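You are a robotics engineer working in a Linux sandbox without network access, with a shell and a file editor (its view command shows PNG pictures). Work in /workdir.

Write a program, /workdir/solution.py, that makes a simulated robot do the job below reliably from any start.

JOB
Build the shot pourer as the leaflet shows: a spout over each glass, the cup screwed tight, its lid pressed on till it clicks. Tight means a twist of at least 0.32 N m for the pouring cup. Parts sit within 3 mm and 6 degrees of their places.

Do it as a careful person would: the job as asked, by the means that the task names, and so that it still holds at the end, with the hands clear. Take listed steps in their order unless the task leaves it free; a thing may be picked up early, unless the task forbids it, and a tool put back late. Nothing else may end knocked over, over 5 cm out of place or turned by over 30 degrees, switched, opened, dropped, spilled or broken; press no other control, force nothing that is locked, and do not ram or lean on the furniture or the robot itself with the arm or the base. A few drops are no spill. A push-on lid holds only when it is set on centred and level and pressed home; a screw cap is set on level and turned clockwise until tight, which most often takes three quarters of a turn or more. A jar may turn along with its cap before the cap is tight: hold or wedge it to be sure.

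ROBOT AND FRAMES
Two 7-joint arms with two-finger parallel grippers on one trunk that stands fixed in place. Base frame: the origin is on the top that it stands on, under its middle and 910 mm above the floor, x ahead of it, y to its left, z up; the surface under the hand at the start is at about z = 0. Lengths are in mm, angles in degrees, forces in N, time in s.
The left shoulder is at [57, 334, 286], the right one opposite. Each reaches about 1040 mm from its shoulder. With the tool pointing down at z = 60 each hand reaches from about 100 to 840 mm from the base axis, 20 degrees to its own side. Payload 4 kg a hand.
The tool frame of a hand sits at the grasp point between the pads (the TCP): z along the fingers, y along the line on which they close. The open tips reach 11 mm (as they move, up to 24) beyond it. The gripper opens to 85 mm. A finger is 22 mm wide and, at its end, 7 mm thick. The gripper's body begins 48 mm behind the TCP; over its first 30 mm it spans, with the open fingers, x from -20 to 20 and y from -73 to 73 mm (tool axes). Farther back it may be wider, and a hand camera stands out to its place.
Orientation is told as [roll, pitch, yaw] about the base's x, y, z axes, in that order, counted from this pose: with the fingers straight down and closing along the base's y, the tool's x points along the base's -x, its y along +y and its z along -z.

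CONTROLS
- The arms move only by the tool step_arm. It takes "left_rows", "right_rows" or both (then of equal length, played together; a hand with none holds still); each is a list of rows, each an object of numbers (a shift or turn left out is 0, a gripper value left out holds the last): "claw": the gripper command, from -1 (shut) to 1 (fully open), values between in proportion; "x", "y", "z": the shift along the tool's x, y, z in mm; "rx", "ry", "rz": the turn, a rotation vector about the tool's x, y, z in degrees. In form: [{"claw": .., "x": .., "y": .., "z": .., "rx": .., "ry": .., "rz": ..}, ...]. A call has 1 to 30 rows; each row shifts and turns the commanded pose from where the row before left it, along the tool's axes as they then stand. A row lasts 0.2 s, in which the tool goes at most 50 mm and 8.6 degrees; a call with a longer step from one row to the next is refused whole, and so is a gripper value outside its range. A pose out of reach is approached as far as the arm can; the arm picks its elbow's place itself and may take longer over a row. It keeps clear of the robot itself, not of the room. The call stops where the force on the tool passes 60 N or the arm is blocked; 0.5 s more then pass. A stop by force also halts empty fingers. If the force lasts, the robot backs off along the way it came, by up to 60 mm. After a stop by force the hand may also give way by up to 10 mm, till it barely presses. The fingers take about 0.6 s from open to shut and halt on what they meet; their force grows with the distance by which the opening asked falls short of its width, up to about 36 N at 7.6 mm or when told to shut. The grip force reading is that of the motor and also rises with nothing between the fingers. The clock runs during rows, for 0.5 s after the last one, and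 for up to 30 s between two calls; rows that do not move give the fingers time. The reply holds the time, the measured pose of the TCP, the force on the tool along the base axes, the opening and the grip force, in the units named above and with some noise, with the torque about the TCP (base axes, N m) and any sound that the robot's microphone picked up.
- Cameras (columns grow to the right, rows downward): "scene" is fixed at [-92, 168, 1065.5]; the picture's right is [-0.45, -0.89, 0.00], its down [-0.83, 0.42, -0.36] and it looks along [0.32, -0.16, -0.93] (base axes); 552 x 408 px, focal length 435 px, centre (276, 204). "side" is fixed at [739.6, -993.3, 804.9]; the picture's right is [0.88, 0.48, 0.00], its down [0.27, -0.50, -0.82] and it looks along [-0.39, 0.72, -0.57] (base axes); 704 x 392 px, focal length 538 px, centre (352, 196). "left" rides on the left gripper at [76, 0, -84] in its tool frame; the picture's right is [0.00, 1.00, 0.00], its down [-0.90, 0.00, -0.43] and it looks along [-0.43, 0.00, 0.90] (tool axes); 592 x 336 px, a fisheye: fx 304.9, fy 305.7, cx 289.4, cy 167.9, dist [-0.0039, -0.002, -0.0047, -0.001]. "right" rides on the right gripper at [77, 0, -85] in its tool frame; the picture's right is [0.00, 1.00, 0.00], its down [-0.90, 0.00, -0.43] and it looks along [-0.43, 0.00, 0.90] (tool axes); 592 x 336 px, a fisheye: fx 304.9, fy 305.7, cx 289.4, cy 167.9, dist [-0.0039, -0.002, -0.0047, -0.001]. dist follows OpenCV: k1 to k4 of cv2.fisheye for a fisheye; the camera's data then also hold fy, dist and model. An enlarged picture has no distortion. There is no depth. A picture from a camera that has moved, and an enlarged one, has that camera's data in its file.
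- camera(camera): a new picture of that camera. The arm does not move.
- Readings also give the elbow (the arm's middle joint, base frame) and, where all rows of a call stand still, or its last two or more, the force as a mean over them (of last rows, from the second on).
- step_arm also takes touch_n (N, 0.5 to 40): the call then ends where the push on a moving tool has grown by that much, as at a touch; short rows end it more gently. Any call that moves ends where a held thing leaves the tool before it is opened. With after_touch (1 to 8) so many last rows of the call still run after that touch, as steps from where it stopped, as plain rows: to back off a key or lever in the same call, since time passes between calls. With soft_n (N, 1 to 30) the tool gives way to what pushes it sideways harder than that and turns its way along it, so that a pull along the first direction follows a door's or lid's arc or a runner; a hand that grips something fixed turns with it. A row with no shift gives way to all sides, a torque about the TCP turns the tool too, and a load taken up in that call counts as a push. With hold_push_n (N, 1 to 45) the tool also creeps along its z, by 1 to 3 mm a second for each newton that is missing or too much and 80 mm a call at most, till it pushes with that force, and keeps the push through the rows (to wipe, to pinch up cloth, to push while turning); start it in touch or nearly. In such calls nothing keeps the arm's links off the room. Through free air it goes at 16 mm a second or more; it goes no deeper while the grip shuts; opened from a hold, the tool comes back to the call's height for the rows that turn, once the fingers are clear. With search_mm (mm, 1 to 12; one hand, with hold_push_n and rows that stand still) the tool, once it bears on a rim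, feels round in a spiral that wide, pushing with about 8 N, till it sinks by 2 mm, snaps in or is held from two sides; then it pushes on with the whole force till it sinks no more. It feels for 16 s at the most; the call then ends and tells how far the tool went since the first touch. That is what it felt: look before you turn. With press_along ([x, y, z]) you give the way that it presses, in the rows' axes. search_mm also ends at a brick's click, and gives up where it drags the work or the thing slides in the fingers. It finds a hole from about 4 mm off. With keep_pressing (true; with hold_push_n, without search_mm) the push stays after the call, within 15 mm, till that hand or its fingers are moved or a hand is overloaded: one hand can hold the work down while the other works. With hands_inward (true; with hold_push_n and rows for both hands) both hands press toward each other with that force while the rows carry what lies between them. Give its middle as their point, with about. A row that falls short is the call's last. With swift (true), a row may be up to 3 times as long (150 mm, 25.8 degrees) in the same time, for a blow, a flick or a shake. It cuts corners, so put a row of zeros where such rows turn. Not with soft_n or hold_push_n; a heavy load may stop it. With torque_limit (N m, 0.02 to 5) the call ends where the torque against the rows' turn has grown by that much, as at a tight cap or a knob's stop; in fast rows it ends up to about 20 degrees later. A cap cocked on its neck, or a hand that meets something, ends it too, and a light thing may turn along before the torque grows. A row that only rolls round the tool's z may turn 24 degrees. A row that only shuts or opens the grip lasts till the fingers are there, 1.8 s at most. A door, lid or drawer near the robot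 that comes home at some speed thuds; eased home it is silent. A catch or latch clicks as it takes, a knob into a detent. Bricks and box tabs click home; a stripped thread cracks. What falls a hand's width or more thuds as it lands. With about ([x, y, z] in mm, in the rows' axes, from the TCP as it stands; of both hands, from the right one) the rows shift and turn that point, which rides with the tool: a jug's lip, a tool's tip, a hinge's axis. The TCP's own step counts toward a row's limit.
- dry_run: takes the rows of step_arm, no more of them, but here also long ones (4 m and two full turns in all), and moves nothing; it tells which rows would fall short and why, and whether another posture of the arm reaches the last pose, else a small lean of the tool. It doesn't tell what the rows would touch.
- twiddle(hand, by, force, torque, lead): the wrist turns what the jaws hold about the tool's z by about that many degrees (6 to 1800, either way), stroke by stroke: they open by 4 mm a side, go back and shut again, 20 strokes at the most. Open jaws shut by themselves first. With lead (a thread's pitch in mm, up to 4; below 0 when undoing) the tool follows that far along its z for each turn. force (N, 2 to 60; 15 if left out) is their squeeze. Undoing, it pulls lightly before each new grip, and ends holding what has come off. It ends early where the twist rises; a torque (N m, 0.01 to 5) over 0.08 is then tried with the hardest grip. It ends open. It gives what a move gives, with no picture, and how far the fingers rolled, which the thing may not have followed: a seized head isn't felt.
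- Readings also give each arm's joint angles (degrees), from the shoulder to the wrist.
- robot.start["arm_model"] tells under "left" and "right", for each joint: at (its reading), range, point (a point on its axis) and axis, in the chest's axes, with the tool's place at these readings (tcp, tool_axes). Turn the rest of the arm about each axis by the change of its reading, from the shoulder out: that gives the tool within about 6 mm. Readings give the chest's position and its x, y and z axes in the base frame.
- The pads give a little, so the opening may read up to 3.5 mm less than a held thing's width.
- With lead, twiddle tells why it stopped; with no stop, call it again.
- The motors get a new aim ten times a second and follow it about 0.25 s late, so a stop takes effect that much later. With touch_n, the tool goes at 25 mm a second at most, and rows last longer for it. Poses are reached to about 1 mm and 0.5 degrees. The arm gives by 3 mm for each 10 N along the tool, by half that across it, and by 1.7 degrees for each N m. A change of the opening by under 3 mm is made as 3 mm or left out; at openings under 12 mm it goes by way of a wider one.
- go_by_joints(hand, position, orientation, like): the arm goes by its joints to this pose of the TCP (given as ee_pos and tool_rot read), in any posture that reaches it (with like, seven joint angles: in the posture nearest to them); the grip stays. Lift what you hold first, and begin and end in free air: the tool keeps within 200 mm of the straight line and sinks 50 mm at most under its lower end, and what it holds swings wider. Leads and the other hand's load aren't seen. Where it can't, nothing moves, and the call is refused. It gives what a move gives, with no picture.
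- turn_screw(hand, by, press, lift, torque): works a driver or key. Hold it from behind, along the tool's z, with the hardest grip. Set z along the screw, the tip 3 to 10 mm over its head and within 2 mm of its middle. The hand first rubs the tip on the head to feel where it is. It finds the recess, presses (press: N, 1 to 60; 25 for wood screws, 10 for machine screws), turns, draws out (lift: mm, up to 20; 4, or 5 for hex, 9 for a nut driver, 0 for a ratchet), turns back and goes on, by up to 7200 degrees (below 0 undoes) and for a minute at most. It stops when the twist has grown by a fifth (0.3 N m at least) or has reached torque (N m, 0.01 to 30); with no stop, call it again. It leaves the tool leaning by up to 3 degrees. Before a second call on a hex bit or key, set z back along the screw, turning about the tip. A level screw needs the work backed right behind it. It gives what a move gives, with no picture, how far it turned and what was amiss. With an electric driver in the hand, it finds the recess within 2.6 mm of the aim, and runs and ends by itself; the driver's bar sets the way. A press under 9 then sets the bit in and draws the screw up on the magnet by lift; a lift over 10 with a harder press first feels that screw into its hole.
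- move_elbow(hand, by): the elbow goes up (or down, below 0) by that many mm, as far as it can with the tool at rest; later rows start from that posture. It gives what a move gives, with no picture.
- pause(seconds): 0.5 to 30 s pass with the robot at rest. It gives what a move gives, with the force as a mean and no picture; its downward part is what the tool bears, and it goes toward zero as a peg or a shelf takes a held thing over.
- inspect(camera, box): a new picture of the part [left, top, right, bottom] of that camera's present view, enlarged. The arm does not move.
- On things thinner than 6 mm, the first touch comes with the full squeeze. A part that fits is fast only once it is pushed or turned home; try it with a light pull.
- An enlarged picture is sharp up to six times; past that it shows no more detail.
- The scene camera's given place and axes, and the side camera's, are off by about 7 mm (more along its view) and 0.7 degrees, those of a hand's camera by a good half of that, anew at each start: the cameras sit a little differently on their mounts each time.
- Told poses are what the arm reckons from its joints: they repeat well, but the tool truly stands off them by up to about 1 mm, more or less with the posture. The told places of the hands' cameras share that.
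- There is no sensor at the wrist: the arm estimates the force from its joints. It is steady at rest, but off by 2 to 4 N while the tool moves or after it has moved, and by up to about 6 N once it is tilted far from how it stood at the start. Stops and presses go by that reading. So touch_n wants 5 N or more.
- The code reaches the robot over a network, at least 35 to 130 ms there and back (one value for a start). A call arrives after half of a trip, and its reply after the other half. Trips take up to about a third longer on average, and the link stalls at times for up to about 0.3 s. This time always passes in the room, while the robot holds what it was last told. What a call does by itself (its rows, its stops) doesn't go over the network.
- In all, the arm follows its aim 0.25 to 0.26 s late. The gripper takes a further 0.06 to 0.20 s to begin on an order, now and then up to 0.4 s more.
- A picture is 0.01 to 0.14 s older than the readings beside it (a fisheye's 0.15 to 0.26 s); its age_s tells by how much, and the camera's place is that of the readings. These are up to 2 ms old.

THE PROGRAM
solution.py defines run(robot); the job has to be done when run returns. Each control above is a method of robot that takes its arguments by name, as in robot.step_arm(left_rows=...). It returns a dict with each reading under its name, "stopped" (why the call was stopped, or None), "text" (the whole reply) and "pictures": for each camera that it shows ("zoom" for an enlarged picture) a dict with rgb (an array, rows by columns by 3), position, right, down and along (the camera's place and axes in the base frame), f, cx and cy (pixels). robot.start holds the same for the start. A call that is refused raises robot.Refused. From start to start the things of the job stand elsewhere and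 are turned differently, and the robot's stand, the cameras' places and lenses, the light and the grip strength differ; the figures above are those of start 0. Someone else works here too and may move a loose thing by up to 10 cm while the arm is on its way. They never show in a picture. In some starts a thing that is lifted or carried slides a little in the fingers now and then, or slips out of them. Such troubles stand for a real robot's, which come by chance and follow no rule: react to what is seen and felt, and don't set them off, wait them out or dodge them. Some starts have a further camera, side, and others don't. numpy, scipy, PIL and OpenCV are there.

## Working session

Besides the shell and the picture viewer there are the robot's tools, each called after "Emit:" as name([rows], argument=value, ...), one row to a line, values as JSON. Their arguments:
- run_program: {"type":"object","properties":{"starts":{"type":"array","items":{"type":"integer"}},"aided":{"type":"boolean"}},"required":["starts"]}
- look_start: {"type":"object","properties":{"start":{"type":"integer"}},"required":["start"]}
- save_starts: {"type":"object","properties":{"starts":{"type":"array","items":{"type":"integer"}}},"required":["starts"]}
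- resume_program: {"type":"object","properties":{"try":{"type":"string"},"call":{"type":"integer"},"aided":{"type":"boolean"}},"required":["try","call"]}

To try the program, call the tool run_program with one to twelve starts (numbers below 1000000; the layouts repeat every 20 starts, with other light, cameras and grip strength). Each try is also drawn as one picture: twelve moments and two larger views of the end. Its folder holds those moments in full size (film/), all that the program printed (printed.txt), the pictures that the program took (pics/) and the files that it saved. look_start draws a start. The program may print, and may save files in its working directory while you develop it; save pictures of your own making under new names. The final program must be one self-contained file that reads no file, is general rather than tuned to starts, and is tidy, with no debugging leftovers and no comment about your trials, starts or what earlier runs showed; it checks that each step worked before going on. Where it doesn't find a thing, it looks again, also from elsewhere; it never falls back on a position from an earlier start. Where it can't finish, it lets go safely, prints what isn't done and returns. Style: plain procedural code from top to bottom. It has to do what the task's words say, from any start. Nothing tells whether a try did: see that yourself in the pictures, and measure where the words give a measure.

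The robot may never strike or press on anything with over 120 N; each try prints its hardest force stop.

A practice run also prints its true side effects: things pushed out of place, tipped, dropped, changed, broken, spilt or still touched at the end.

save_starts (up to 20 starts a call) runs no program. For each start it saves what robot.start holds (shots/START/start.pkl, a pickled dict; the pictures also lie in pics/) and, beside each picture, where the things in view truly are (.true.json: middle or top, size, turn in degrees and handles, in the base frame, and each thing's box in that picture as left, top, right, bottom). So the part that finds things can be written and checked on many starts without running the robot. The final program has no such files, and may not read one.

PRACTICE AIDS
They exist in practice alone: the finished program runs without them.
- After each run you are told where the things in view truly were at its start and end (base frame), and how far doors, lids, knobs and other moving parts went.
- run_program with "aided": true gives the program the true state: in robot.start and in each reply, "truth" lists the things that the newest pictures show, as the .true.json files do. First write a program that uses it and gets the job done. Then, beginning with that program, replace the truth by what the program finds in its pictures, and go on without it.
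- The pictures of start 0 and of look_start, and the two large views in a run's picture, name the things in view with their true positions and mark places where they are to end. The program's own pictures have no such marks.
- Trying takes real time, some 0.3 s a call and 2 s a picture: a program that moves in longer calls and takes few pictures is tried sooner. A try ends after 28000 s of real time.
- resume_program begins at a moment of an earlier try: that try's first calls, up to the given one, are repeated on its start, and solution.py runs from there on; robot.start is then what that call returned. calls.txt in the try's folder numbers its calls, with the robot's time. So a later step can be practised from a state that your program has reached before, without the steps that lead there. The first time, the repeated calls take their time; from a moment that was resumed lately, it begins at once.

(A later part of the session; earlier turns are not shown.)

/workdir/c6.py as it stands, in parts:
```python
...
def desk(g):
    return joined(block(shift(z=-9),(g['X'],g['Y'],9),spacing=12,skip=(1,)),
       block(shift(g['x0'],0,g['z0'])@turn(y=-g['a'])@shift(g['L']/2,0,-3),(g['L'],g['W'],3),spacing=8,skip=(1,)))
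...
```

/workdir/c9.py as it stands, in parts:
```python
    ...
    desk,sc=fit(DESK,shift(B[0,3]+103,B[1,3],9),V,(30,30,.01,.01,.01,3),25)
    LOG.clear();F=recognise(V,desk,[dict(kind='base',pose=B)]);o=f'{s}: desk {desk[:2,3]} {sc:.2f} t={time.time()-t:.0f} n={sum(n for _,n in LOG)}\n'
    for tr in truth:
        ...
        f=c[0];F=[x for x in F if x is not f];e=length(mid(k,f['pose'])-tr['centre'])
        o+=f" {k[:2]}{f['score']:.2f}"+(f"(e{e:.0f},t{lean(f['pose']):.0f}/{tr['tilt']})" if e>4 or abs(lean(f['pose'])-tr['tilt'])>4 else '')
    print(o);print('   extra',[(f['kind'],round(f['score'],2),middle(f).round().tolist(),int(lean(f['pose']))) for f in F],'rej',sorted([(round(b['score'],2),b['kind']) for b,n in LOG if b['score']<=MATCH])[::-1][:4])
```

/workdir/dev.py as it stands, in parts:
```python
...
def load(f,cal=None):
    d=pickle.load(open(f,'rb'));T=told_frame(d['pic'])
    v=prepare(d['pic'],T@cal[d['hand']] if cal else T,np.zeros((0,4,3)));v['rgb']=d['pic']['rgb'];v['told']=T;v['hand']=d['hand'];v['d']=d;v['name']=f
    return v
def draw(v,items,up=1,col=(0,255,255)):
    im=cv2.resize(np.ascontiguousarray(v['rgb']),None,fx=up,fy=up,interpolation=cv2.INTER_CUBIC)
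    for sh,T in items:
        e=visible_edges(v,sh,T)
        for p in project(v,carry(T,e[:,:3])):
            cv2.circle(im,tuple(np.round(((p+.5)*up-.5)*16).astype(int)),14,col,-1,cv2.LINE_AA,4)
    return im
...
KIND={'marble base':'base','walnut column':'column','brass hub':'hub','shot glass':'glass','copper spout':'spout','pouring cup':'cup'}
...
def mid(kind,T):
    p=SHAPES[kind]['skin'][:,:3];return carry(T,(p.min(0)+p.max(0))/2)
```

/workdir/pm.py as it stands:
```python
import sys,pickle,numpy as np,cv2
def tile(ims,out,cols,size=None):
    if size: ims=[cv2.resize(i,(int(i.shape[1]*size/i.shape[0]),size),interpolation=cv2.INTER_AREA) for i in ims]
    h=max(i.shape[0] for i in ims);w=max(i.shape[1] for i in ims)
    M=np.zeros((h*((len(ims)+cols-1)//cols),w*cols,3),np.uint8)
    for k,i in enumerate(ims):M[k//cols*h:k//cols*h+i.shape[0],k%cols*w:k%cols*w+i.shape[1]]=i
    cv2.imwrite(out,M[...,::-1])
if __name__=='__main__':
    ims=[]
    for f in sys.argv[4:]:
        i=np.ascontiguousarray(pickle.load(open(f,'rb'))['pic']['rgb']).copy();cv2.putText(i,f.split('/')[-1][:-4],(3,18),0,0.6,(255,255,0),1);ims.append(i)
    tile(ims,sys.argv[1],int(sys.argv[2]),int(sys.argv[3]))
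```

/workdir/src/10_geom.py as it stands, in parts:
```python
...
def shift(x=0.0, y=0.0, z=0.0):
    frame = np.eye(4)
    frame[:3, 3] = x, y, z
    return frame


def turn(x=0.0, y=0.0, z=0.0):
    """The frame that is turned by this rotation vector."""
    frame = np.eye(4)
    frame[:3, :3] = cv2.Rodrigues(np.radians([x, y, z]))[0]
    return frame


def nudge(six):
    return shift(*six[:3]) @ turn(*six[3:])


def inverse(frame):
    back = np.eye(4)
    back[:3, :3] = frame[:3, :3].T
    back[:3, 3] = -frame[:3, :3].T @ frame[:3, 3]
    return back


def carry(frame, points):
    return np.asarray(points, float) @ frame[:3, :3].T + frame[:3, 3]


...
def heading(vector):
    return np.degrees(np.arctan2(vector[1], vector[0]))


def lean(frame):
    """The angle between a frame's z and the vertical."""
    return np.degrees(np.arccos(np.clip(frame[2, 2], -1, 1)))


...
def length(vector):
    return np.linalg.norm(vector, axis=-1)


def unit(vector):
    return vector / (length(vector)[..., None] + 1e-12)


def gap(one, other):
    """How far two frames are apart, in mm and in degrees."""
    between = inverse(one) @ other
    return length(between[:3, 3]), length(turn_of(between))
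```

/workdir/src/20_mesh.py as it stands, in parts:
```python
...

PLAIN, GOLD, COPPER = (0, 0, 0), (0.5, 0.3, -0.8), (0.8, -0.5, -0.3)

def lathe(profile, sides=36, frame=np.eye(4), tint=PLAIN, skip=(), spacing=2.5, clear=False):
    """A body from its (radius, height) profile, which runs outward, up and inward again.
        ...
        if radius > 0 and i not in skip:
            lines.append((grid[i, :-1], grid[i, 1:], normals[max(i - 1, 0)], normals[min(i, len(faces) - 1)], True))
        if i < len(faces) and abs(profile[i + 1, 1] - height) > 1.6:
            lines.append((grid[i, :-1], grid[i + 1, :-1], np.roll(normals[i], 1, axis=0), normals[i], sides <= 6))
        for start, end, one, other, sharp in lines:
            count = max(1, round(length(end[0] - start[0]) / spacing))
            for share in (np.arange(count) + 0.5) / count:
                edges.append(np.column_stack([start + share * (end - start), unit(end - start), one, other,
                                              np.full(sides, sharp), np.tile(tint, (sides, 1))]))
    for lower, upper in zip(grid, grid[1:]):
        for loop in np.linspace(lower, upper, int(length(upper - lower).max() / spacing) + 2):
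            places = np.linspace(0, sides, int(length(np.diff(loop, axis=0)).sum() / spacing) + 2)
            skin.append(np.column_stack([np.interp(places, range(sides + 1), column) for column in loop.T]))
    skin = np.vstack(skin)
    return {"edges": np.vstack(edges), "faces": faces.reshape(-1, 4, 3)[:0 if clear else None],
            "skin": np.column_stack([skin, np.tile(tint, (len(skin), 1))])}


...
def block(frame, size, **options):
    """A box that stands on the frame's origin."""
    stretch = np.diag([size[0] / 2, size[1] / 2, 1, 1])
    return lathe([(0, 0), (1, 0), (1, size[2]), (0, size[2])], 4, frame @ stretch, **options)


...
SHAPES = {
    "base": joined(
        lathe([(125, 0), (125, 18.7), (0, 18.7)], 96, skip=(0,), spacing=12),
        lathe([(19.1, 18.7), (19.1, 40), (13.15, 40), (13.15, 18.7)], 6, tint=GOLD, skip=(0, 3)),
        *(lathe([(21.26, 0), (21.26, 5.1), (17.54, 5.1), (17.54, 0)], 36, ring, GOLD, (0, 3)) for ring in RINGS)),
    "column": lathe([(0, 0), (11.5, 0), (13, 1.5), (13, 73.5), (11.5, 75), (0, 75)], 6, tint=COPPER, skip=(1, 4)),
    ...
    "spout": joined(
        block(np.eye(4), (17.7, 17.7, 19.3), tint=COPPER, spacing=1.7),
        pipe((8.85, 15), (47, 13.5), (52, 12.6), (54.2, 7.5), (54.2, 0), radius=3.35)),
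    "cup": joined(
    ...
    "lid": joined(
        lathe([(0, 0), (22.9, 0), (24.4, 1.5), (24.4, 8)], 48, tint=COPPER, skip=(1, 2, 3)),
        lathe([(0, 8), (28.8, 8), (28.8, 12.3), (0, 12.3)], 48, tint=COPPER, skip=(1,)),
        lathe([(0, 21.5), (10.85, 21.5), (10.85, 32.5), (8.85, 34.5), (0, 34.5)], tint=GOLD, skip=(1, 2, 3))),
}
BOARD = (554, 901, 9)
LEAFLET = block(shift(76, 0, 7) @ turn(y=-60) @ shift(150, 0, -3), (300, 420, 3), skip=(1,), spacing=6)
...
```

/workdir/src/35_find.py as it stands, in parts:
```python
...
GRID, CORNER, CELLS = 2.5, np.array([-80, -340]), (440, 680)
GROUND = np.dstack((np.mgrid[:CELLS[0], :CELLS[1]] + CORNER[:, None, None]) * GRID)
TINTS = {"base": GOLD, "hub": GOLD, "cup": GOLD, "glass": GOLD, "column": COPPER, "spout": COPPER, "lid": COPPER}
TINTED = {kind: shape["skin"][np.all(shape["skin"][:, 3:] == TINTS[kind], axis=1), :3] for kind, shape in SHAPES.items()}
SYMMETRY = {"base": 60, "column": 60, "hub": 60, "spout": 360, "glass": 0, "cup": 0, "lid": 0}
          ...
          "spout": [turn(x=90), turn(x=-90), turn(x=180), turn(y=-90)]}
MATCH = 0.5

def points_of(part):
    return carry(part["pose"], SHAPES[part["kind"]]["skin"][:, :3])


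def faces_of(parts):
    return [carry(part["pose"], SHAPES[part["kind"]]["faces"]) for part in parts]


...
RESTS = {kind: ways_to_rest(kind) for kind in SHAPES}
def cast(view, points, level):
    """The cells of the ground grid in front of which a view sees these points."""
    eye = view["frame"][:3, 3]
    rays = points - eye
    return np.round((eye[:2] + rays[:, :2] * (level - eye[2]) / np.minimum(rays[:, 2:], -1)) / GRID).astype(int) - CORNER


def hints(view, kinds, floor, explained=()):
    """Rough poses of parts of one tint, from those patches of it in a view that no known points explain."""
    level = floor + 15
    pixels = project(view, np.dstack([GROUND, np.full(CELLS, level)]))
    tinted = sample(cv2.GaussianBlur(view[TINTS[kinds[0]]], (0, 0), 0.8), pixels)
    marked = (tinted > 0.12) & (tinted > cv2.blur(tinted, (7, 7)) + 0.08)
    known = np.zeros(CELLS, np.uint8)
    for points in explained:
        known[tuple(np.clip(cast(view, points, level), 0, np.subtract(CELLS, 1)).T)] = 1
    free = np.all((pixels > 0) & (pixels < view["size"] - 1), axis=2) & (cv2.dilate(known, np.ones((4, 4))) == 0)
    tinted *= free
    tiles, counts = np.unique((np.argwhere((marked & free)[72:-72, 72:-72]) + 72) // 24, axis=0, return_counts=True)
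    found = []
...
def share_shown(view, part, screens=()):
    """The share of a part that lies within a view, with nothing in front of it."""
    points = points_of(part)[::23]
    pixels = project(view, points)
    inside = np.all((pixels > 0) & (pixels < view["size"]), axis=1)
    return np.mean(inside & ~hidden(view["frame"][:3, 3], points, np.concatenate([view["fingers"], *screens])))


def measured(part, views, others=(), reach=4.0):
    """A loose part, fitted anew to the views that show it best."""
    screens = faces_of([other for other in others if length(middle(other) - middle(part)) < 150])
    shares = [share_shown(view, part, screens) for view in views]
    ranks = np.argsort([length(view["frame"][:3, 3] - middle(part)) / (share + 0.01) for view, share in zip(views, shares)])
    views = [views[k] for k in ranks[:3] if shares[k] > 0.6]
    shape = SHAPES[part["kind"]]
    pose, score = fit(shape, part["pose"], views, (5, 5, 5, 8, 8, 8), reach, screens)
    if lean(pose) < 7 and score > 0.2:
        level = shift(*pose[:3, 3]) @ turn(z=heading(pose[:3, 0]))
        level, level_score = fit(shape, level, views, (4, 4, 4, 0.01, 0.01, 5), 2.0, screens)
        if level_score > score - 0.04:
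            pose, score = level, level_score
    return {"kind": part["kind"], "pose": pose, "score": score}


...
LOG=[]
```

```bash
cd /workdir && python - <<'E'
s=open('src/20_mesh.py').read()
s=s.replace("PLAIN, GOLD, COPPER = (0, 0, 0), (0.5, 0.3, -0.8), (0.8, -0.5, -0.3)","PLAIN, GOLD, COPPER = 0, 1, 2")
s=s.replace("np.full(sides, sharp), np.tile(tint, (sides, 1))]))","np.full((sides, 2), (sharp, tint))]))")
s=s.replace("np.tile(tint, (len(skin), 1))])}","np.full(len(skin), tint)])}")
open('src/20_mesh.py','w').write(s)
s=open('src/35_find.py').read()
s=s.replace('''shape["skin"][np.all(shape["skin"][:, 3:] == TINTS[kind], axis=1), :3]''','''shape["skin"][shape["skin"][:, 3] == TINTS[kind], :3]''')
s=s.replace("cv2.GaussianBlur(view[TINTS[kinds[0]]], (0, 0), 0.8)",'cv2.GaussianBlur(view["tints"][..., TINTS[kinds[0]]], (0, 0), 0.8)')
s=s.replace("views = [views[k] for k in ranks[:3] if shares[k] > 0.6]","views = [views[k] for k in ranks[:1] if shares[k] > 0.6]")
s=s.replace("(5, 5, 5, 8, 8, 8), reach","(3, 3, 3, 8, 8, 8), reach").replace("(4, 4, 4, 0.01, 0.01, 5)","(3, 3, 1, 0.01, 0.01, 5)")
open('src/35_find.py','w').write(s)
E
cat > src/30_fit.py <<'E'
# ---------------------------------------------------------------- fitting shapes to pictures

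def told_frame(picture):
    frame = shift(*picture["position"])
    axes = np.column_stack([picture[key] for key in ("right", "down", "along")])
    frame[:3, :3] = Rotation.from_matrix(axes).as_matrix()
    return frame


def prepare(picture, frame, fingers):
    """A view: a picture's slopes and tints, with its camera's true frame and the fingers that stand in it."""
    rgb = picture["rgb"].astype(np.float32)
    smooth = cv2.GaussianBlur(np.sqrt(rgb + 4), (0, 0), 1.0)
    stressed = 2.5 * smooth - 1.5 * smooth.mean(axis=2, keepdims=True)
    dx, dy = (cv2.Sobel(stressed, cv2.CV_32F, *order, scale=1 / 8) for order in ((1, 0), (0, 1)))
    red, green, blue = np.log(cv2.GaussianBlur(rgb, (0, 0), 1.0) + 12).transpose(2, 0, 1)
    hue = red - green - 0.7 * (green - blue) + 0.04
    tints = np.clip(np.dstack([0 * hue, np.minimum(-hue, green - blue - 0.17), hue]) / 0.2, -0.2, 1.5)
    return {"frame": frame, "f": picture["f"], "centre": np.array([picture["cx"], picture["cy"]]) - 0.5,
            "size": np.array(hue.shape[::-1]), "fingers": fingers, "dx": dx, "dy": dy, "tints": tints,
            "grain": max(0.02, float(np.percentile(length(dx[::4, ::4]), 35)))}


def project(view, points):
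    seen = carry(inverse(view["frame"]), points)
    return view["f"] * seen[..., :2] / np.maximum(seen[..., 2:], 1) + view["centre"]


def sample(image, pixels):
    pixels = pixels.astype(np.float32)
    return cv2.remap(image, pixels[..., 0], pixels[..., 1], cv2.INTER_LINEAR, borderMode=cv2.BORDER_REPLICATE)


def hidden(eye, points, faces):
    """Which points have one of these four-cornered faces between them and the eye."""
    corners = (faces - eye).astype(np.float32)
    normals = np.cross(corners[:, 2] - corners[:, 0], corners[:, 3] - corners[:, 1])
    depths = np.sum(normals * corners[:, 0], axis=1)
    corners, normals, depths = corners[depths < 0], normals[depths < 0], depths[depths < 0]
    rays = (points - eye).astype(np.float32)
    covered = (rays - 1.2 * unit(rays)) @ normals.T < depths
    for k in range(4):
        covered &= rays @ np.cross(corners[:, k], corners[:, (k + 1) % 4]).T <= 0
    return covered.any(axis=1)


def visible_edges(view, shape, pose, screens=()):
    """The edge samples of a shape that a view shows; screens are faces that stand in the way.

    Each has a point, a direction, the way out across it, a weight and, on the shape's outline, a tint."""
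    eye = carry(inverse(pose), view["frame"][:3, 3])
    edges = shape["edges"]
    facing = np.array([np.sum(edges[:, k:k + 3] * (eye - edges[:, :3]), axis=1) > 0 for k in (6, 9)])
    pixels = project(view, carry(pose, edges[:, :3]))
    inside = np.all((pixels > 5) & (pixels < view["size"] - 6), axis=1)
    edges = edges[inside & facing.any(axis=0) & ((edges[:, 12] > 0) | ~facing.all(axis=0))]
    edges = edges[::len(edges) // 500 + 1]
    faces = np.concatenate([shape["faces"], *(carry(inverse(pose), s) for s in (view["fingers"], *screens))])
    edges = edges[~hidden(eye, edges[:, :3], faces)]
    across = np.cross(edges[:, 3:6], unit(edges[:, :3] - eye))
    out = unit(across) * np.sign(np.sum(across * (edges[:, 6:9] + edges[:, 9:12]), axis=1, keepdims=True) + 1e-9)
    tints = edges[:, 13] * ~hidden(eye, 3 * (edges[:, :3] + 1.5 * out) - 2 * eye, shape["faces"])
    return np.column_stack([edges[:, :6], out, length(across) * np.where(tints > 0, 1, 0.5), tints])


def find_edges(view, edges, pose, reach):
    """For each sample: its pixel, its normal, the offset to the best edge nearby, that edge's strength."""
    points = carry(pose, edges[:, :3])
    pixels = project(view, points)
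    along, out = (project(view, points + 0.1 * edges[:, k:k + 3] @ pose[:3, :3].T) - pixels for k in (3, 6))
    along = unit(along)
    normals = unit(out - along * np.sum(out * along, axis=1, keepdims=True))
    steps = np.arange(-np.ceil(2 * reach) - 2, np.ceil(2 * reach) + 3)
    spots = pixels[:, None] + steps[:, None] * normals[:, None]
    dx, dy, tints = (sum(sample(view[key], spots + k * along[:, None]) for k in (-2, 0, 2)) / 3
                     for key in ("dx", "dy", "tints"))
    across = length(dx * normals[:, None, :1] + dy * normals[:, None, 1:])
    lengthwise = length(dx * along[:, None, :1] + dy * along[:, None, 1:])
    before, middle, after = across[:, :-2], across[:, 1:-1], across[:, 2:]
    strength = np.maximum(middle - 1.5 * lengthwise[:, 1:-1], 0) / view["grain"]
    strength = strength ** 2 / (strength ** 2 + 9) * ((middle >= before) & (middle > after))
    rows = np.arange(len(edges))
    tint = tints[rows, :, edges[:, 10].astype(int)]
    strength *= np.where(edges[:, 10:] > 0, np.clip(0.3 + (tint[:, :-2] - tint[:, 2:]) / 0.15, 0.1, 1), 1)
    offsets = steps[1:-1] + np.clip((after - before) / (2 * (2 * middle - before - after) + 1e-9), -0.5, 0.5)
    best = np.argmax(strength * middle ** 0.3 * np.exp(-0.5 * (offsets / reach) ** 2), axis=1)
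    return pixels, normals, offsets[rows, best], strength[rows, best]


def fit(shape, pose, views, spread, reach=3.0, screens=()):
    """Moves a shape till its edges lie on those of the views; gives its pose and the share that matches.

    spread tells how far the pose may be off along and about its own axes; reach is the first search width in mm."""
    spread, first, total = np.array(spread, float), pose, np.zeros(6)
    trials = [nudge(0.01 * axis) for axis in np.eye(6)]
    for number, width in enumerate(np.geomspace(reach, 0.35, 12)):
        if number % 4 == 0:
            shown = [(view, visible_edges(view, shape, pose, screens)) for view in views]
            shown = [(view, edges) for view, edges in shown if len(edges) > 8]
        if not shown:
            return pose, 0.0
        table = []
        for view, edges in shown:
            size = length(carry(pose, edges[:, :3].mean(axis=0)) - view["frame"][:3, 3]) / view["f"]
            pixels, normals, offsets, strengths = find_edges(view, edges, pose, max(1.2, width / size))
            moved = np.array([project(view, carry(pose @ trial, edges[:, :3])) - pixels for trial in trials])
            table.append([offsets * size, strengths, edges[:, 9], np.full(len(edges), size),
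                          *np.sum(moved * normals, axis=2) * size / 0.01])
        offsets, strengths, weights, sizes, *slopes = np.hstack(table)
        slopes, step, blur = np.array(slopes), np.zeros(6), np.hypot(width, 0.7 * sizes)
        for soft in (1.0, 0.7, 0.5, 0.5):
            trust = 2 * weights * strengths / (1 + ((offsets - step @ slopes) / (soft * blur)) ** 2) ** 2 / (0.5 + blur) ** 2
            step = np.linalg.solve(slopes * trust @ slopes.T + np.diag(spread ** -2),
                                   slopes @ (trust * offsets) - total / spread ** 2)
        total += step
        pose = first @ nudge(total)
    return pose, float(np.average(strengths * np.exp(-0.5 * ((offsets - step @ slopes) / blur) ** 2), weights=weights))


E
cat >> c9.py <<'E'
    ims=[]
    for tr in truth:
        k=KIND[tr['name']]
        if k=='base':continue
        c=[b for b,n in LOG if length(middle(b)[:2]-tr['centre'][:2])<25]
        f=max(c,key=lambda b:b['score']) if c else None
        if f and f['kind']==k and f['score']>0.6 and length(mid(k,f['pose'])-tr['centre'])<6 and abs(lean(f['pose'])-tr['tilt'])<8:continue
        p=f or dict(kind=k,pose=shift(*tr['centre'][:2],9))
        v=V[np.argmin([length(v['frame'][:3,3]-middle(p))/(share_shown(v,p)+.01) for v in V])]
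        im=draw(v,[(SHAPES[f['kind']],f['pose'])] if f else [],3);c=(project(v,np.array(tr['centre']))*3).astype(int)
        im=cv2.getRectSubPix(im,(400,400),tuple(map(float,c)));im=cv2.resize(im,(250,250),interpolation=cv2.INTER_AREA)
        cv2.putText(im,f"{s} {k} "+(f"{f['kind']} {f['score']:.2f} t{lean(f['pose']):.0f}" if f else '-'),(3,14),0,0.5,(255,255,0),1);ims.append(im)
    pickle.dump(ims,open(f'/tmp/bad{s}.pkl','wb'))
E
cat > r9.sh <<'E'
export OMP_NUM_THREADS=1 OPENBLAS_NUM_THREADS=1; (python c9.py 1 3 6 7 10 > /tmp/o1 &  python c9.py 13 14 16 17 19 >/tmp/o2; wait); cat /tmp/o1 /tmp/o2
python -c "
import pickle,glob
from pm import tile
tile([i for f in sorted(glob.glob('/tmp/bad*.pkl')) for i in pickle.load(open(f,'rb'))][:48],'v/a.png',8)"
E
sh r9.sh
```

```text
1: desk [442.11  70.05] 0.68 t=16 n=184
 co0.69 hu0.71 gl0.67 sp0.70(e5,t172/9) gl0.57 MISSING spout[157.0, -67.0, 16.0] gl0.58 MISSING spout[150.0, 24.0, 7.0] MISSING glass[334.0, 329.0, 37.0] sp0.69 gl0.73 sp0.83(e3,t173/0) gl0.57 sp0.85 cu0.63(e5,t1/0)
   extra [('lid', 0.77, [429.0, -363.0, 30.0], 138), ('column', 0.56, [562.0, -560.0, 21.0], 91)] rej [(0.43, 'glass'), (0.39, 'glass'), (0.32, 'spout'), (0.26, 'glass')]
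3: desk [442.9  -30.25] 0.76 t=22 n=256
 co0.65 hu0.79 gl0.83 sp0.52(e9,t0/0) MISSING glass[97.0, 191.0, 19.0] sp0.68 gl0.92 sp0.51(e8,t85/85) gl0.92 sp0.72(e5,t11/0) gl0.92 sp0.82 gl0.93 sp0.75 cu0.72
   extra [('lid', 0.65, [304.0, -291.0, 26.0], 7), ('lid', 0.54, [720.0, -610.0, 35.0], 122), ('lid', 0.59, [541.0, -610.0, 33.0], 122), ('glass', 0.63, [444.0, 629.0, 26.0], 90)] rej [(0.4, 'lid'), (0.4, 'glass'), (0.36, 'lid'), (0.3, 'spout')]
6: desk [441.72  19.74] 0.54 t=16 n=199
 co0.60 hu0.70 gl0.71(e7,t2/0) sp0.65 gl0.70 sp0.73(e6,t12/14) gl0.80 sp0.79(e7,t0/0) gl0.78 sp0.67(e3,t0/9) gl0.69 sp0.80 gl0.82 sp0.78 cu0.67
   extra [('lid', 0.74, [482.0, -374.0, 26.0], 4), ('column', 0.52, [142.0, -612.0, 21.0], 91)] rej [(0.38, 'column'), (0.24, 'glass'), (0.19, 'lid'), (0.18, 'glass')]
7: desk [442.42 -30.47] 0.67 t=14 n=245
 co0.74 hu0.75 gl0.85 MISSING spout[145.0, -30.0, 7.0] gl0.59(e11,t84/84) sp0.69 gl0.86 sp0.79 gl0.83 MISSING spout[145.0, -281.0, 7.0] gl0.82 sp0.74 gl0.79 sp0.74(e2,t7/11) cu0.69
   extra [('lid', 0.67, [463.0, -389.0, 24.0], 4), ('glass', 0.56, [441.0, 622.0, 26.0], 89)] rej [(0.49, 'spout'), (0.39, 'spout'), (0.34, 'spout'), (0.3, 'spout')]
10: desk [442.28 -80.45] 0.63 t=18 n=263
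 co0.73 hu0.72(e6,t0/0) gl0.92 sp0.74 gl0.91 sp0.57(e3,t0/9) gl0.96 sp0.70 gl0.90 sp0.78(e2,t6/0) gl0.91 sp0.70 gl0.91 sp0.69 cu0.75
   extra [('lid', 0.89, [435.0, -504.0, 31.0], 135)] rej [(0.47, 'glass'), (0.35, 'spout'), (0.33, 'spout'), (0.23, 'cup')]
13: desk [441.19  70.31] 0.56 t=17 n=203
 co0.65 hu0.67 gl0.92 sp0.62(e5,t11/10) gl0.88 sp0.52(e3,t173/11) gl0.90 sp0.74 gl0.91 sp0.62(e4,t10/0) gl0.91 sp0.67(e4,t9/0) gl0.92 sp0.74(e1,t6/11) cu0.68
   extra [('lid', 0.72, [354.0, -341.0, 29.0], 0)] rej [(0.4, 'column'), (0.22, 'glass'), (0.21, 'spout'), (0.21, 'spout')]
14: desk [441.65 -79.31] 0.64 t=23 n=274
 co0.58 hu0.76(e4,t0/0) gl0.84 sp0.51 MISSING glass[98.0, 100.0, 19.0] sp0.85 gl0.90 MISSING spout[148.0, -328.0, 15.0] gl0.84(e5,t0/0) sp0.85(e2,t175/0) gl0.85 sp0.79 gl0.83 sp0.82 cu0.74
   extra [('spout', 0.67, [187.0, -189.0, 42.0], 93), ('lid', 0.79, [341.0, -474.0, 33.0], 134)] rej [(0.49, 'spout'), (0.49, 'glass'), (0.41, 'spout'), (0.39, 'glass')]
16: desk [441.91  70.22] 0.73 t=12 n=217
 co0.65 hu0.51 gl0.87 MISSING spout[142.0, -36.0, 10.0] gl0.74(e7,t0/0) sp0.61 gl0.96 sp0.69 gl0.88 sp0.71 gl0.93 sp0.75 gl0.89 sp0.64(e3,t0/11) cu0.79
   extra [('lid', 0.93, [501.0, -325.0, 32.0], 135), ('column', 0.55, [142.0, -561.0, 18.0], 94)] rej [(0.42, 'spout'), (0.21, 'glass'), (0.16, 'glass'), (0.16, 'glass')]
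17: desk [441.73  19.77] 0.75 t=12 n=213
 co0.89 hu0.72 gl0.72(e6,t2/0) sp0.78(e8,t2/0) gl0.90 sp0.63(e4,t168/0) gl0.90 MISSING spout[147.0, 44.0, 7.0] gl0.92 sp0.61(e3,t0/9) gl0.98 sp0.71(e3,t170/0) gl0.94 sp0.70(e2,t169/11) cu0.66
   extra [('lid', 0.79, [414.0, -374.0, 31.0], 138)] rej [(0.49, 'spout'), (0.48, 'column'), (0.41, 'spout'), (0.27, 'glass')]
19: desk [441.63  69.53] 0.53 t=20 n=210
 co0.74(e4,t0/0) hu0.75 MISSING glass[170.0, 44.0, 37.0] MISSING spout[142.0, -233.0, 15.0] MISSING glass[47.0, 163.0, 28.0] MISSING spout[152.0, -86.0, 15.0] gl0.60(e4,t0/0) sp0.71(e2,t6/0) gl0.54 sp0.76(e2,t175/0) gl0.63 sp0.73(e2,t8/0) gl0.62 sp0.57(e4,t5/11) cu0.62
   extra [('lid', 0.84, [506.0, -273.0, 26.0], 3), ('column', 0.57, [560.0, -557.0, 20.0], 92)] rej [(0.49, 'glass'), (0.4, 'glass'), (0.36, 'spout'), (0.31, 'spout')]
```

View /workdir/v/a.png

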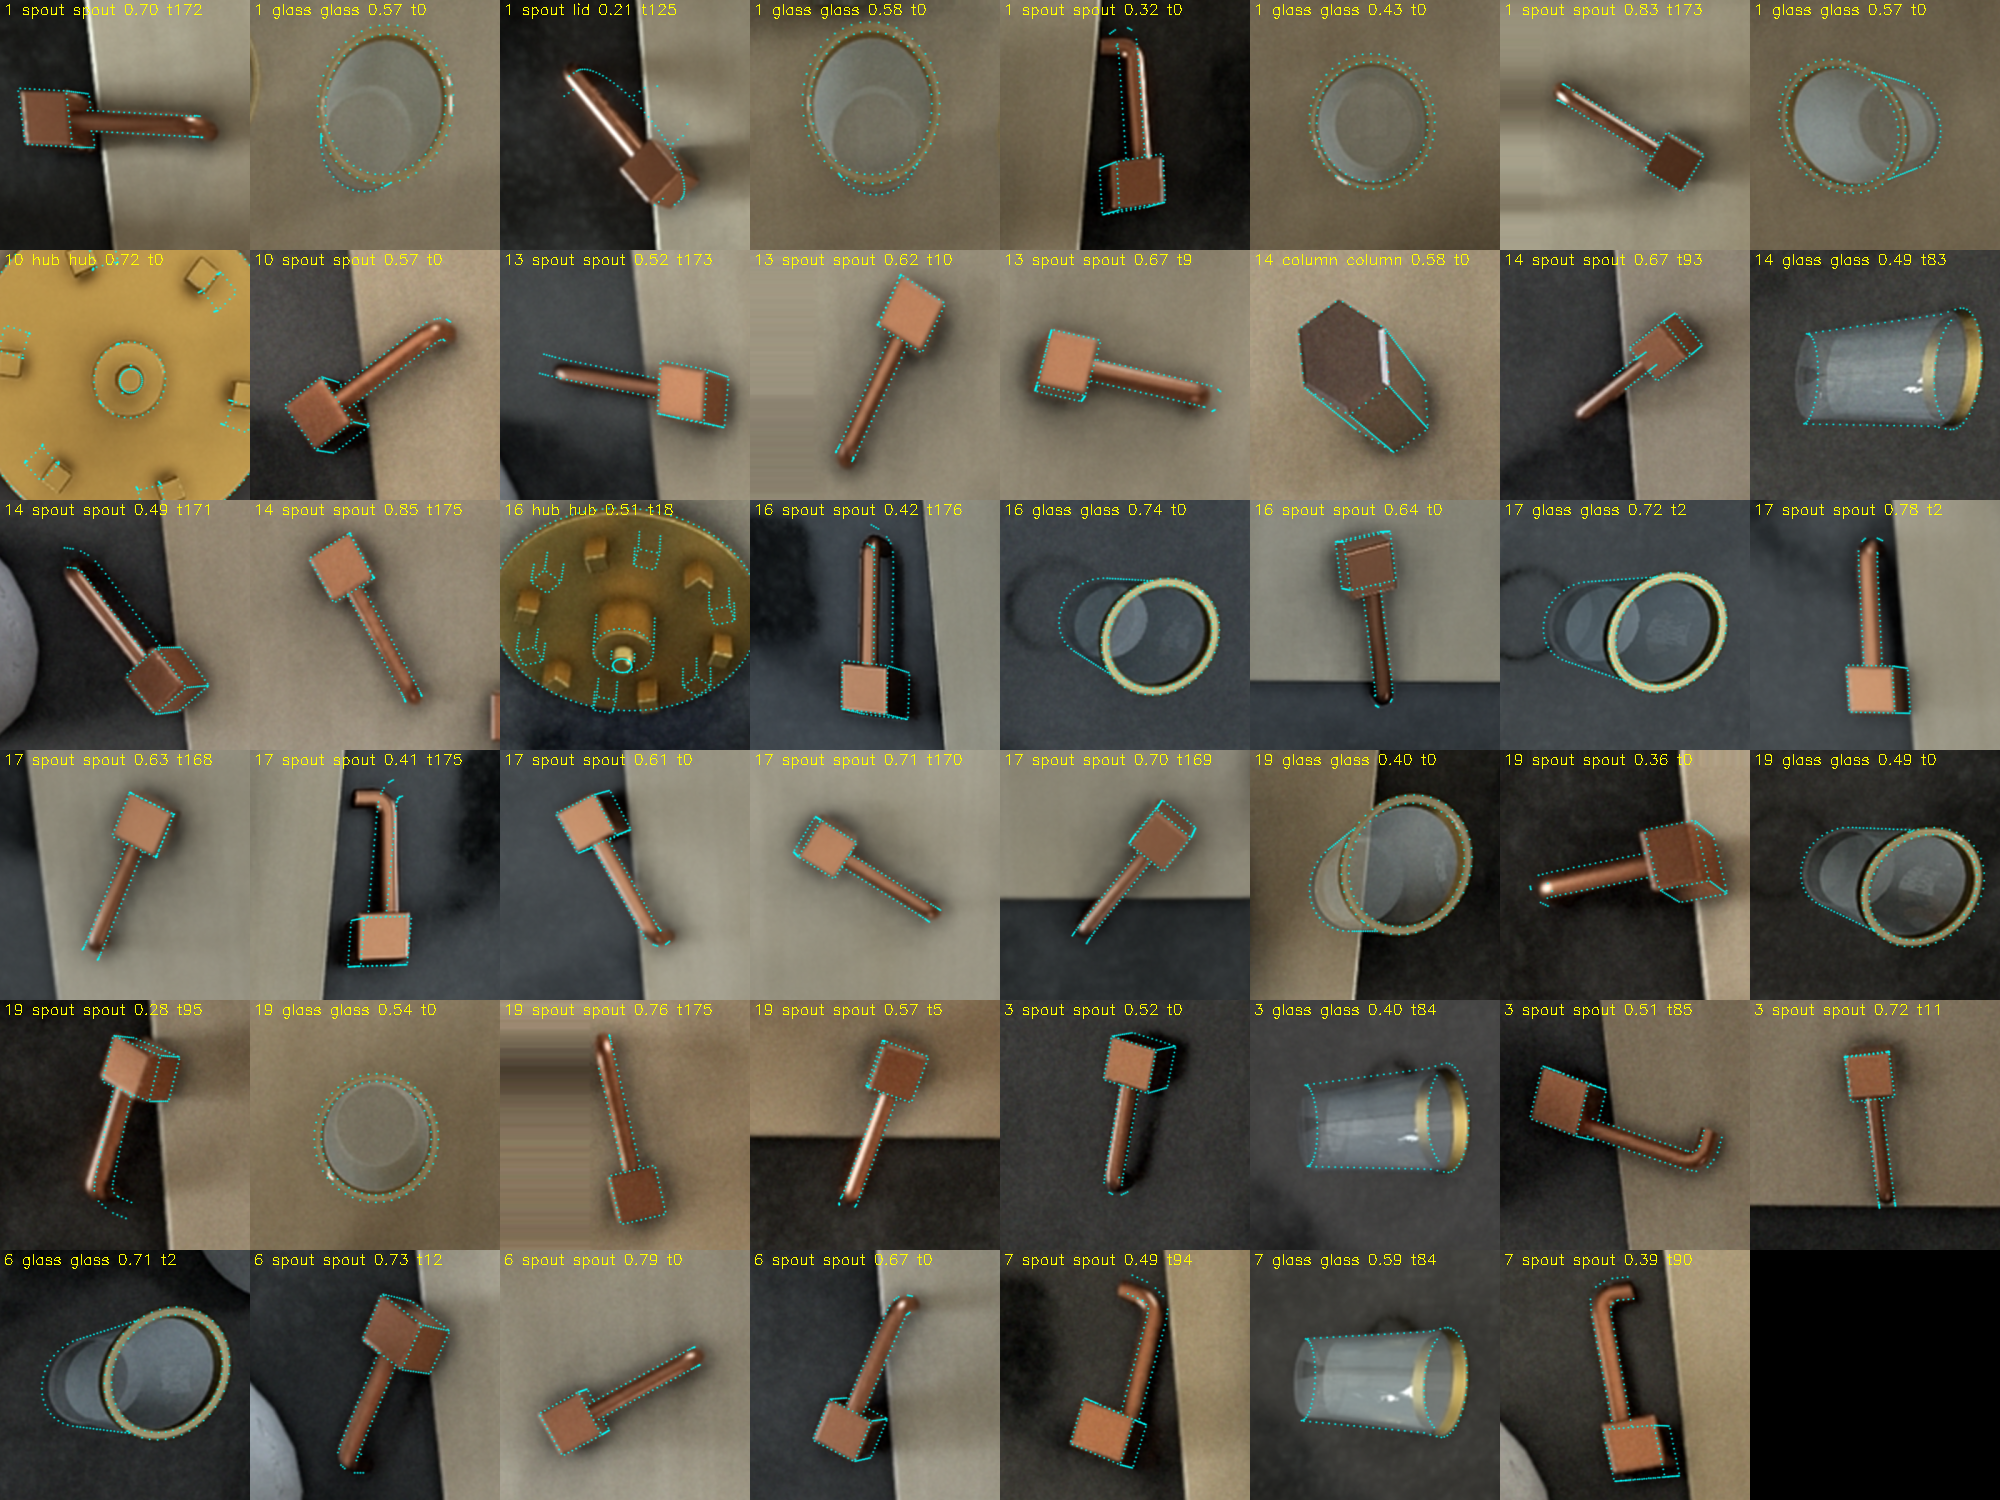

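```bash
cd /workdir && python - <<'E'
s=open('src/20_mesh.py').read()
s=s.replace('''        block(np.eye(4), (17.7, 17.7, 19.3), tint=COPPER, spacing=1.7),
''','''        lathe([(4.86, 1.5), (4.86, 0), (8.85, 0), (8.85, 19.3), (0, 19.3)], 4, tint=COPPER, skip=(0,), spacing=1.7),
''').replace("24.4, 8)], 48, tint=COPPER, skip=(1, 2, 3))","24.4, 8)], 48, tint=COPPER, skip=(2, 3))").replace("tint=GOLD, skip=(1, 2, 3))),\n}","tint=GOLD, skip=(1, 3))),\n}")
open('src/20_mesh.py','w').write(s)
s=open('src/30_fit.py').read()
s=s.replace('''    tints = edges[:, 13] * ~hidden(eye, 3 * (edges[:, :3] + 1.5 * out) - 2 * eye, shape["faces"])
''','''    tints = edges[:, 13] * ~hidden(eye, 3 * (edges[:, :3] + 1.5 * out) - 2 * eye, shape["faces"])
''').replace("np.where(tints > 0, 1, 0.5)","np.where(tints > 0, 1, 0.7)").replace("np.clip(0.3 + (tint[:, :-2] - tint[:, 2:]) / 0.15, 0.1, 1)","np.clip(0.5 + (tint[:, :-2] - tint[:, 2:]) / 0.15, 0.1, 1)")
open('src/30_fit.py','w').write(s)
s=open('src/35_find.py').read()
a=s.index('def hints');
s=s[:a]+'''def floor_at(desk, points):
    """The height of the board, or of the counter beside it, under these points."""
    on_board = np.all(abs(carry(inverse(desk), points)[..., :2]) < np.divide(BOARD[:2], 2), axis=-1)
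    return desk[2, 3] - BOARD[2] * ~on_board


def hints(view, kinds, desk, explained=()):
    """Rough poses of parts of one tint, from those patches of it in a view that no known points explain."""
    eye, level = view["frame"][:3, 3], desk[2, 3] + 15
    ground = np.dstack([GROUND, np.full(CELLS, level)])
    pixels = project(view, ground)
    tinted = sample(cv2.GaussianBlur(view["tints"][..., TINTS[kinds[0]]], (0, 0), 0.8), pixels).clip(max=1)
    marked = (tinted > 0.12) & (tinted > cv2.blur(tinted, (7, 7)) + 0.08)
    marked &= (abs(GROUND[..., 1] - desk[1, 3]) < BOARD[1] / 2 + 110) & (abs(GROUND[..., 0] - 350) < 370)
    known = np.zeros(CELLS, np.uint8)
    for points in explained:
        known[tuple(np.clip(cast(view, points, level), 0, np.subtract(CELLS, 1)).T)] = 1
    free = np.all((pixels > 0) & (pixels < view["size"] - 1), axis=2) & (cv2.dilate(known, np.ones((4, 4))) == 0)
    tinted *= free
    tiles, counts = np.unique(np.argwhere(marked & free) // 24, axis=0, return_counts=True)
    found = []
    for tile in tiles[counts > 8]:
        for kind in kinds:
            answers = []
            for rest in RESTS[kind]:
                pose = shift(*(tile * 24 + 12 + CORNER) * GRID, desk[2, 3]) @ rest
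                cells = cast(view, carry(pose, TINTED[kind]), level)
                low, high = cells.min(axis=0) - 2, cells.max(axis=0) + 3
                if min(low) < 20 or max(high + 20 - CELLS) > 0:
                    continue
                inside = np.zeros(high - low, np.float32)
                inside[tuple((cells - low).T)] = 1
                around = cv2.dilate(inside, np.ones((5, 5))) - inside
                answer = cv2.matchTemplate(tinted[low[0] - 20:high[0] + 20, low[1] - 20:high[1] + 20],
                                           inside / inside.sum() - around / around.sum(), cv2.TM_CCORR)
                best = np.array(np.unravel_index(answer.argmax(), answer.shape)) - 20
                if abs(best).max() < 20 and answer.max() > (0.12 if kind in ("glass", "base") else 0.2):
                    pose = shift(*best * GRID, 0) @ pose
                    ray = pose[:3, 3] - eye
                    answers.append({"kind": kind, "score": answer.max() * inside.sum() ** 0.25,
                                    "pose": shift(*ray / ray[2] * (floor_at(desk, pose[:3, 3]) - desk[2, 3])) @ pose})
            found += sorted(answers, key=lambda hint: -hint["score"])[:4]
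    return found


def share_shown(view, part, screens=()):
    """The share of a part that lies within a view, with nothing in front of it."""
    points = points_of(part)[::23]
    pixels = project(view, points)
    inside = np.all((pixels > 0) & (pixels < view["size"]), axis=1)
    return np.mean(inside & ~hidden(view["frame"][:3, 3], points, np.concatenate([view["fingers"], *screens])))


def variants(part):
    """Poses that look much like the part's own from above."""
    pose = part["pose"]
    if part["kind"] == "spout":
        about = [turn(x=angle) for angle in (90, 180, 270)] + [turn(y=angle) for angle in (-10, 10)]
        return [pose @ shift(24, 0, 11) @ spin @ shift(-24, 0, -11) for spin in about]
    if part["kind"] in ("hub", "column"):
        return [pose @ turn(z=angle) for angle in (-20, -10, 10, 20, 30)]
    return []


def measured(part, views, others, count, spread=3.0):
    """A loose part, fitted anew to so many of the views that show it best."""
    screens = faces_of([other for other in others if length(middle(other) - middle(part)) < 150])
    shares = [share_shown(view, part, screens) for view in views]
    ranks = np.argsort([length(view["frame"][:3, 3] - middle(part)) / (share + 0.01) for view, share in zip(views, shares)])
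    views = [views[k] for k in ranks[:count] if shares[k] > 0.6]
    shape = SHAPES[part["kind"]]
    pose, score = fit(shape, part["pose"], views, (spread, spread, spread, 6, 6, 6), 4.0, screens)
    if lean(pose) < 7 and score > 0.2:
        level = shift(*pose[:3, 3]) @ turn(z=heading(pose[:3, 0]))
        level, level_score = fit(shape, level, views, (3, 3, 1, 0.01, 0.01, 5), 2.0, screens)
        if level_score > score - 0.04:
            pose, score = level, level_score
    return {"kind": part["kind"], "pose": pose, "score": score * np.interp(lean(pose), (20, 95, 120), (1, 0.95, 0.8))}


def best_of(rivals, views, others, count):
    """The best fit among these rough parts and, while that gets better, among its variants."""
    best = {"score": -1}
    for _ in range(4):
        better = max((measured(rival, views, others, count) for rival in rivals), key=lambda part: part["score"])
        if better["score"] < best["score"] + 0.01:
            break
        best = better
        rivals = [best] + [dict(best, pose=pose) for pose in variants(best)]
    return best


def alike(one, other):
    return (one["kind"] == other["kind"] and length(middle(one) - middle(other)) < 7
            and gap(one["pose"], other["pose"])[1] < 10)


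def recognise(views, desk, known, count):
    """The parts that these views show besides the known ones, the large kinds first."""
    found = []
    for kinds in (("hub", "cup"), ("lid", "column", "spout"), ("glass",)):
        explained = [carry(desk, LEAFLET["skin"][:, :3])] + [
            carry(part["pose"], TINTED[part["kind"]]) if part["kind"] in ("base", "glass") else points_of(part)
            for part in known + found]
        rough = sorted((hint for view in views for hint in hints(view, kinds, desk, explained)),
                       key=lambda hint: -hint["score"])
        while rough:
            near = [length(middle(hint) - middle(rough[0])) < 25 for hint in rough]
            rivals = []
            for hint in (hint for hint, close in zip(rough, near) if close):
                if sum(hint["kind"] == rival["kind"] for rival in rivals) < 3 and not any(alike(hint, r) for r in rivals):
                    rivals.append(hint)
            rough = [hint for hint, close in zip(rough, near) if not close]
            best = best_of(rivals, views, known + found, count)
            LOG.append((best,len(rivals)))
            if best["score"] > MATCH:
                found.append(best)
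                taken = points_of(best)[::7, :2]
                rough = [hint for hint in rough if length(taken - middle(hint)[:2]).min() > 8]
    return found
LOG=[]

'''
s=s.replace("MATCH = 0.5","MATCH = 0.35")
open('src/35_find.py','w').write(s)
s=open('c9.py').read().replace("[dict(kind='base',pose=B)])","[dict(kind='base',pose=B)],1)").replace("f['score']>0.6 and","f['score']>0.5 and").replace("<8:continue","<12:continue").replace("if e>4 or abs(lean(f['pose'])-tr['tilt'])>4","if e>6 or abs(lean(f['pose'])-tr['tilt'])>12")
open('c9.py','w').write(s)
E
sh r9.sh
```

```text
1: desk [442.11  70.05] 0.68 t=21 n=146
 co0.70 hu0.68 gl0.71 sp0.74 gl0.59 MISSING spout[157.0, -67.0, 16.0] gl0.57 sp0.38(e1,t9/90) gl0.49 sp0.72 gl0.75 sp0.84 gl0.60 sp0.81 cu0.64(e6,t1/0)
   extra [('lid', np.float64(0.81), [431.0, -364.0, 30.0], 1), ('spout', np.float64(0.52), [175.0, -87.0, 42.0], 80), ('glass', np.float64(0.37), [416.0, -60.0, 31.0], 84)] rej [(np.float64(0.17), 'glass'), (np.float64(0.15), 'cup'), (np.float64(0.13), 'glass'), (np.float64(0.13), 'cup')]
3: desk [442.9  -30.25] 0.76 t=28 n=175
 co0.68 hu0.76 gl0.84 sp0.61 gl0.49 sp0.64 gl0.91 sp0.54 gl0.92 sp0.76 gl0.92 sp0.83 gl0.93 sp0.77(e10,t0/0) cu0.76
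   extra [('lid', np.float64(0.58), [304.0, -292.0, 29.0], 3), ('lid', np.float64(0.4), [728.0, -617.0, 24.0], 122), ('lid', np.float64(0.49), [545.0, -615.0, 24.0], 122)] rej [(np.float64(0.34), 'spout'), (np.float64(0.3), 'spout'), (np.float64(0.25), 'spout'), (np.float64(0.21), 'spout')]
6: desk [441.72  19.74] 0.54 t=21 n=146
 co0.63 hu0.66 gl0.85 sp0.82(e8,t0/0) gl0.72 sp0.76(e6,t14/14) gl0.79 sp0.84(e7,t11/0) gl0.78 sp0.64 gl0.71 sp0.80 gl0.81 sp0.76 cu0.65
   extra [('lid', np.float64(0.67), [482.0, -375.0, 25.0], 0)] rej [(np.float64(0.18), 'glass'), (np.float64(0.18), 'column'), (np.float64(0.16), 'glass'), (np.float64(0.15), 'cup')]
7: desk [442.42 -30.47] 0.67 t=21 n=153
 co0.76 hu0.72 gl0.86 sp0.48 gl0.64 sp0.68 gl0.85 sp0.78 gl0.84 sp0.36 gl0.83 sp0.74 gl0.80 sp0.74 cu0.68
   extra [('lid', np.float64(0.67), [461.0, -389.0, 28.0], 0)] rej [(np.float64(0.23), 'glass'), (np.float64(0.22), 'glass'), (np.float64(0.17), 'cup'), (np.float64(0.16), 'cup')]
10: desk [442.28 -80.45] 0.63 t=30 n=182
 co0.75 hu0.76 gl0.92 sp0.79 gl0.91 sp0.62 gl0.96 sp0.75(e8,t10/11) gl0.90 sp0.67 gl0.91 sp0.70 gl0.90 sp0.68 cu0.74
   extra [('lid', np.float64(0.43), [436.0, -504.0, 31.0], 135), ('spout', np.float64(0.37), [236.0, -467.0, 19.0], 75)] rej [(np.float64(0.35), 'spout'), (np.float64(0.24), 'column'), (np.float64(0.2), 'cup'), (np.float64(0.19), 'glass')]
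13: desk [441.19  70.31] 0.56 t=22 n=159
 co0.71 hu0.64 gl0.91 sp0.64(e7,t11/10) gl0.89 sp0.68(e17,t10/11) gl0.90 sp0.74 gl0.93 sp0.61 gl0.90 sp0.63 gl0.91 sp0.74 cu0.68
   extra [('lid', np.float64(0.66), [355.0, -341.0, 29.0], 0), ('spout', np.float64(0.35), [209.0, -289.0, 17.0], 9)] rej [(np.float64(0.29), 'spout'), (np.float64(0.22), 'glass'), (np.float64(0.2), 'glass'), (np.float64(0.16), 'glass')]
14: desk [441.65 -79.31] 0.64 t=31 n=169
 co0.60 hu0.72 gl0.84 MISSING spout[168.0, -202.0, 16.0] gl0.51 sp0.84 gl0.91 sp0.54(e5,t81/14) gl0.83 sp0.85 gl0.84 sp0.78 gl0.83 sp0.82 cu0.74
   extra [('spout', np.float64(0.53), [187.0, -189.0, 41.0], 87), ('lid', np.float64(0.58), [342.0, -479.0, 26.0], 0)] rej [(np.float64(0.33), 'spout'), (np.float64(0.21), 'spout'), (np.float64(0.15), 'glass'), (np.float64(0.15), 'cup')]
16: desk [441.91  70.22] 0.73 t=17 n=168
 co0.72 MISSING hub[354.0, 534.0, 31.0] gl0.88 sp0.44(e10,t0/0) gl0.82 sp0.65(e11,t14/13) gl0.96 sp0.73(e11,t10/10) gl0.89 sp0.76 gl0.93 sp0.79(e9,t0/0) gl0.90 sp0.81 cu0.79
   extra [('cup', np.float64(0.46), [352.0, 546.0, 60.0], 112), ('lid', np.float64(0.71), [508.0, -325.0, 27.0], 1)] rej [(np.float64(0.29), 'cup'), (np.float64(0.2), 'glass'), (np.float64(0.15), 'glass'), (np.float64(0.15), 'glass')]
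17: desk [441.73  19.78] 0.75 t=21 n=152
 co0.88 hu0.68 gl0.75 sp0.80 gl0.91 sp0.69 gl0.91 sp0.39(e3,t0/90) gl0.93 sp0.68 gl0.98 sp0.82 gl0.94 sp0.70 cu0.65
   extra [('lid', np.float64(0.67), [415.0, -374.0, 31.0], 3)] rej [(np.float64(0.25), 'glass'), (np.float64(0.17), 'cup'), (np.float64(0.15), 'glass'), (np.float64(0.15), 'cup')]
19: desk [441.63  69.53] 0.53 t=29 n=160
 co0.74 hu0.72 gl0.48 sp0.50 gl0.66 MISSING spout[152.0, -86.0, 15.0] gl0.63 sp0.70 gl0.60 sp0.76 gl0.65 sp0.77(e2,t13/0) gl0.64 sp0.59 cu0.59
   extra [('lid', np.float64(0.77), [506.0, -274.0, 26.0], 0)] rej [(np.float64(0.31), 'spout'), (np.float64(0.25), 'spout'), (np.float64(0.21), 'spout'), (np.float64(0.2), 'spout')]
```

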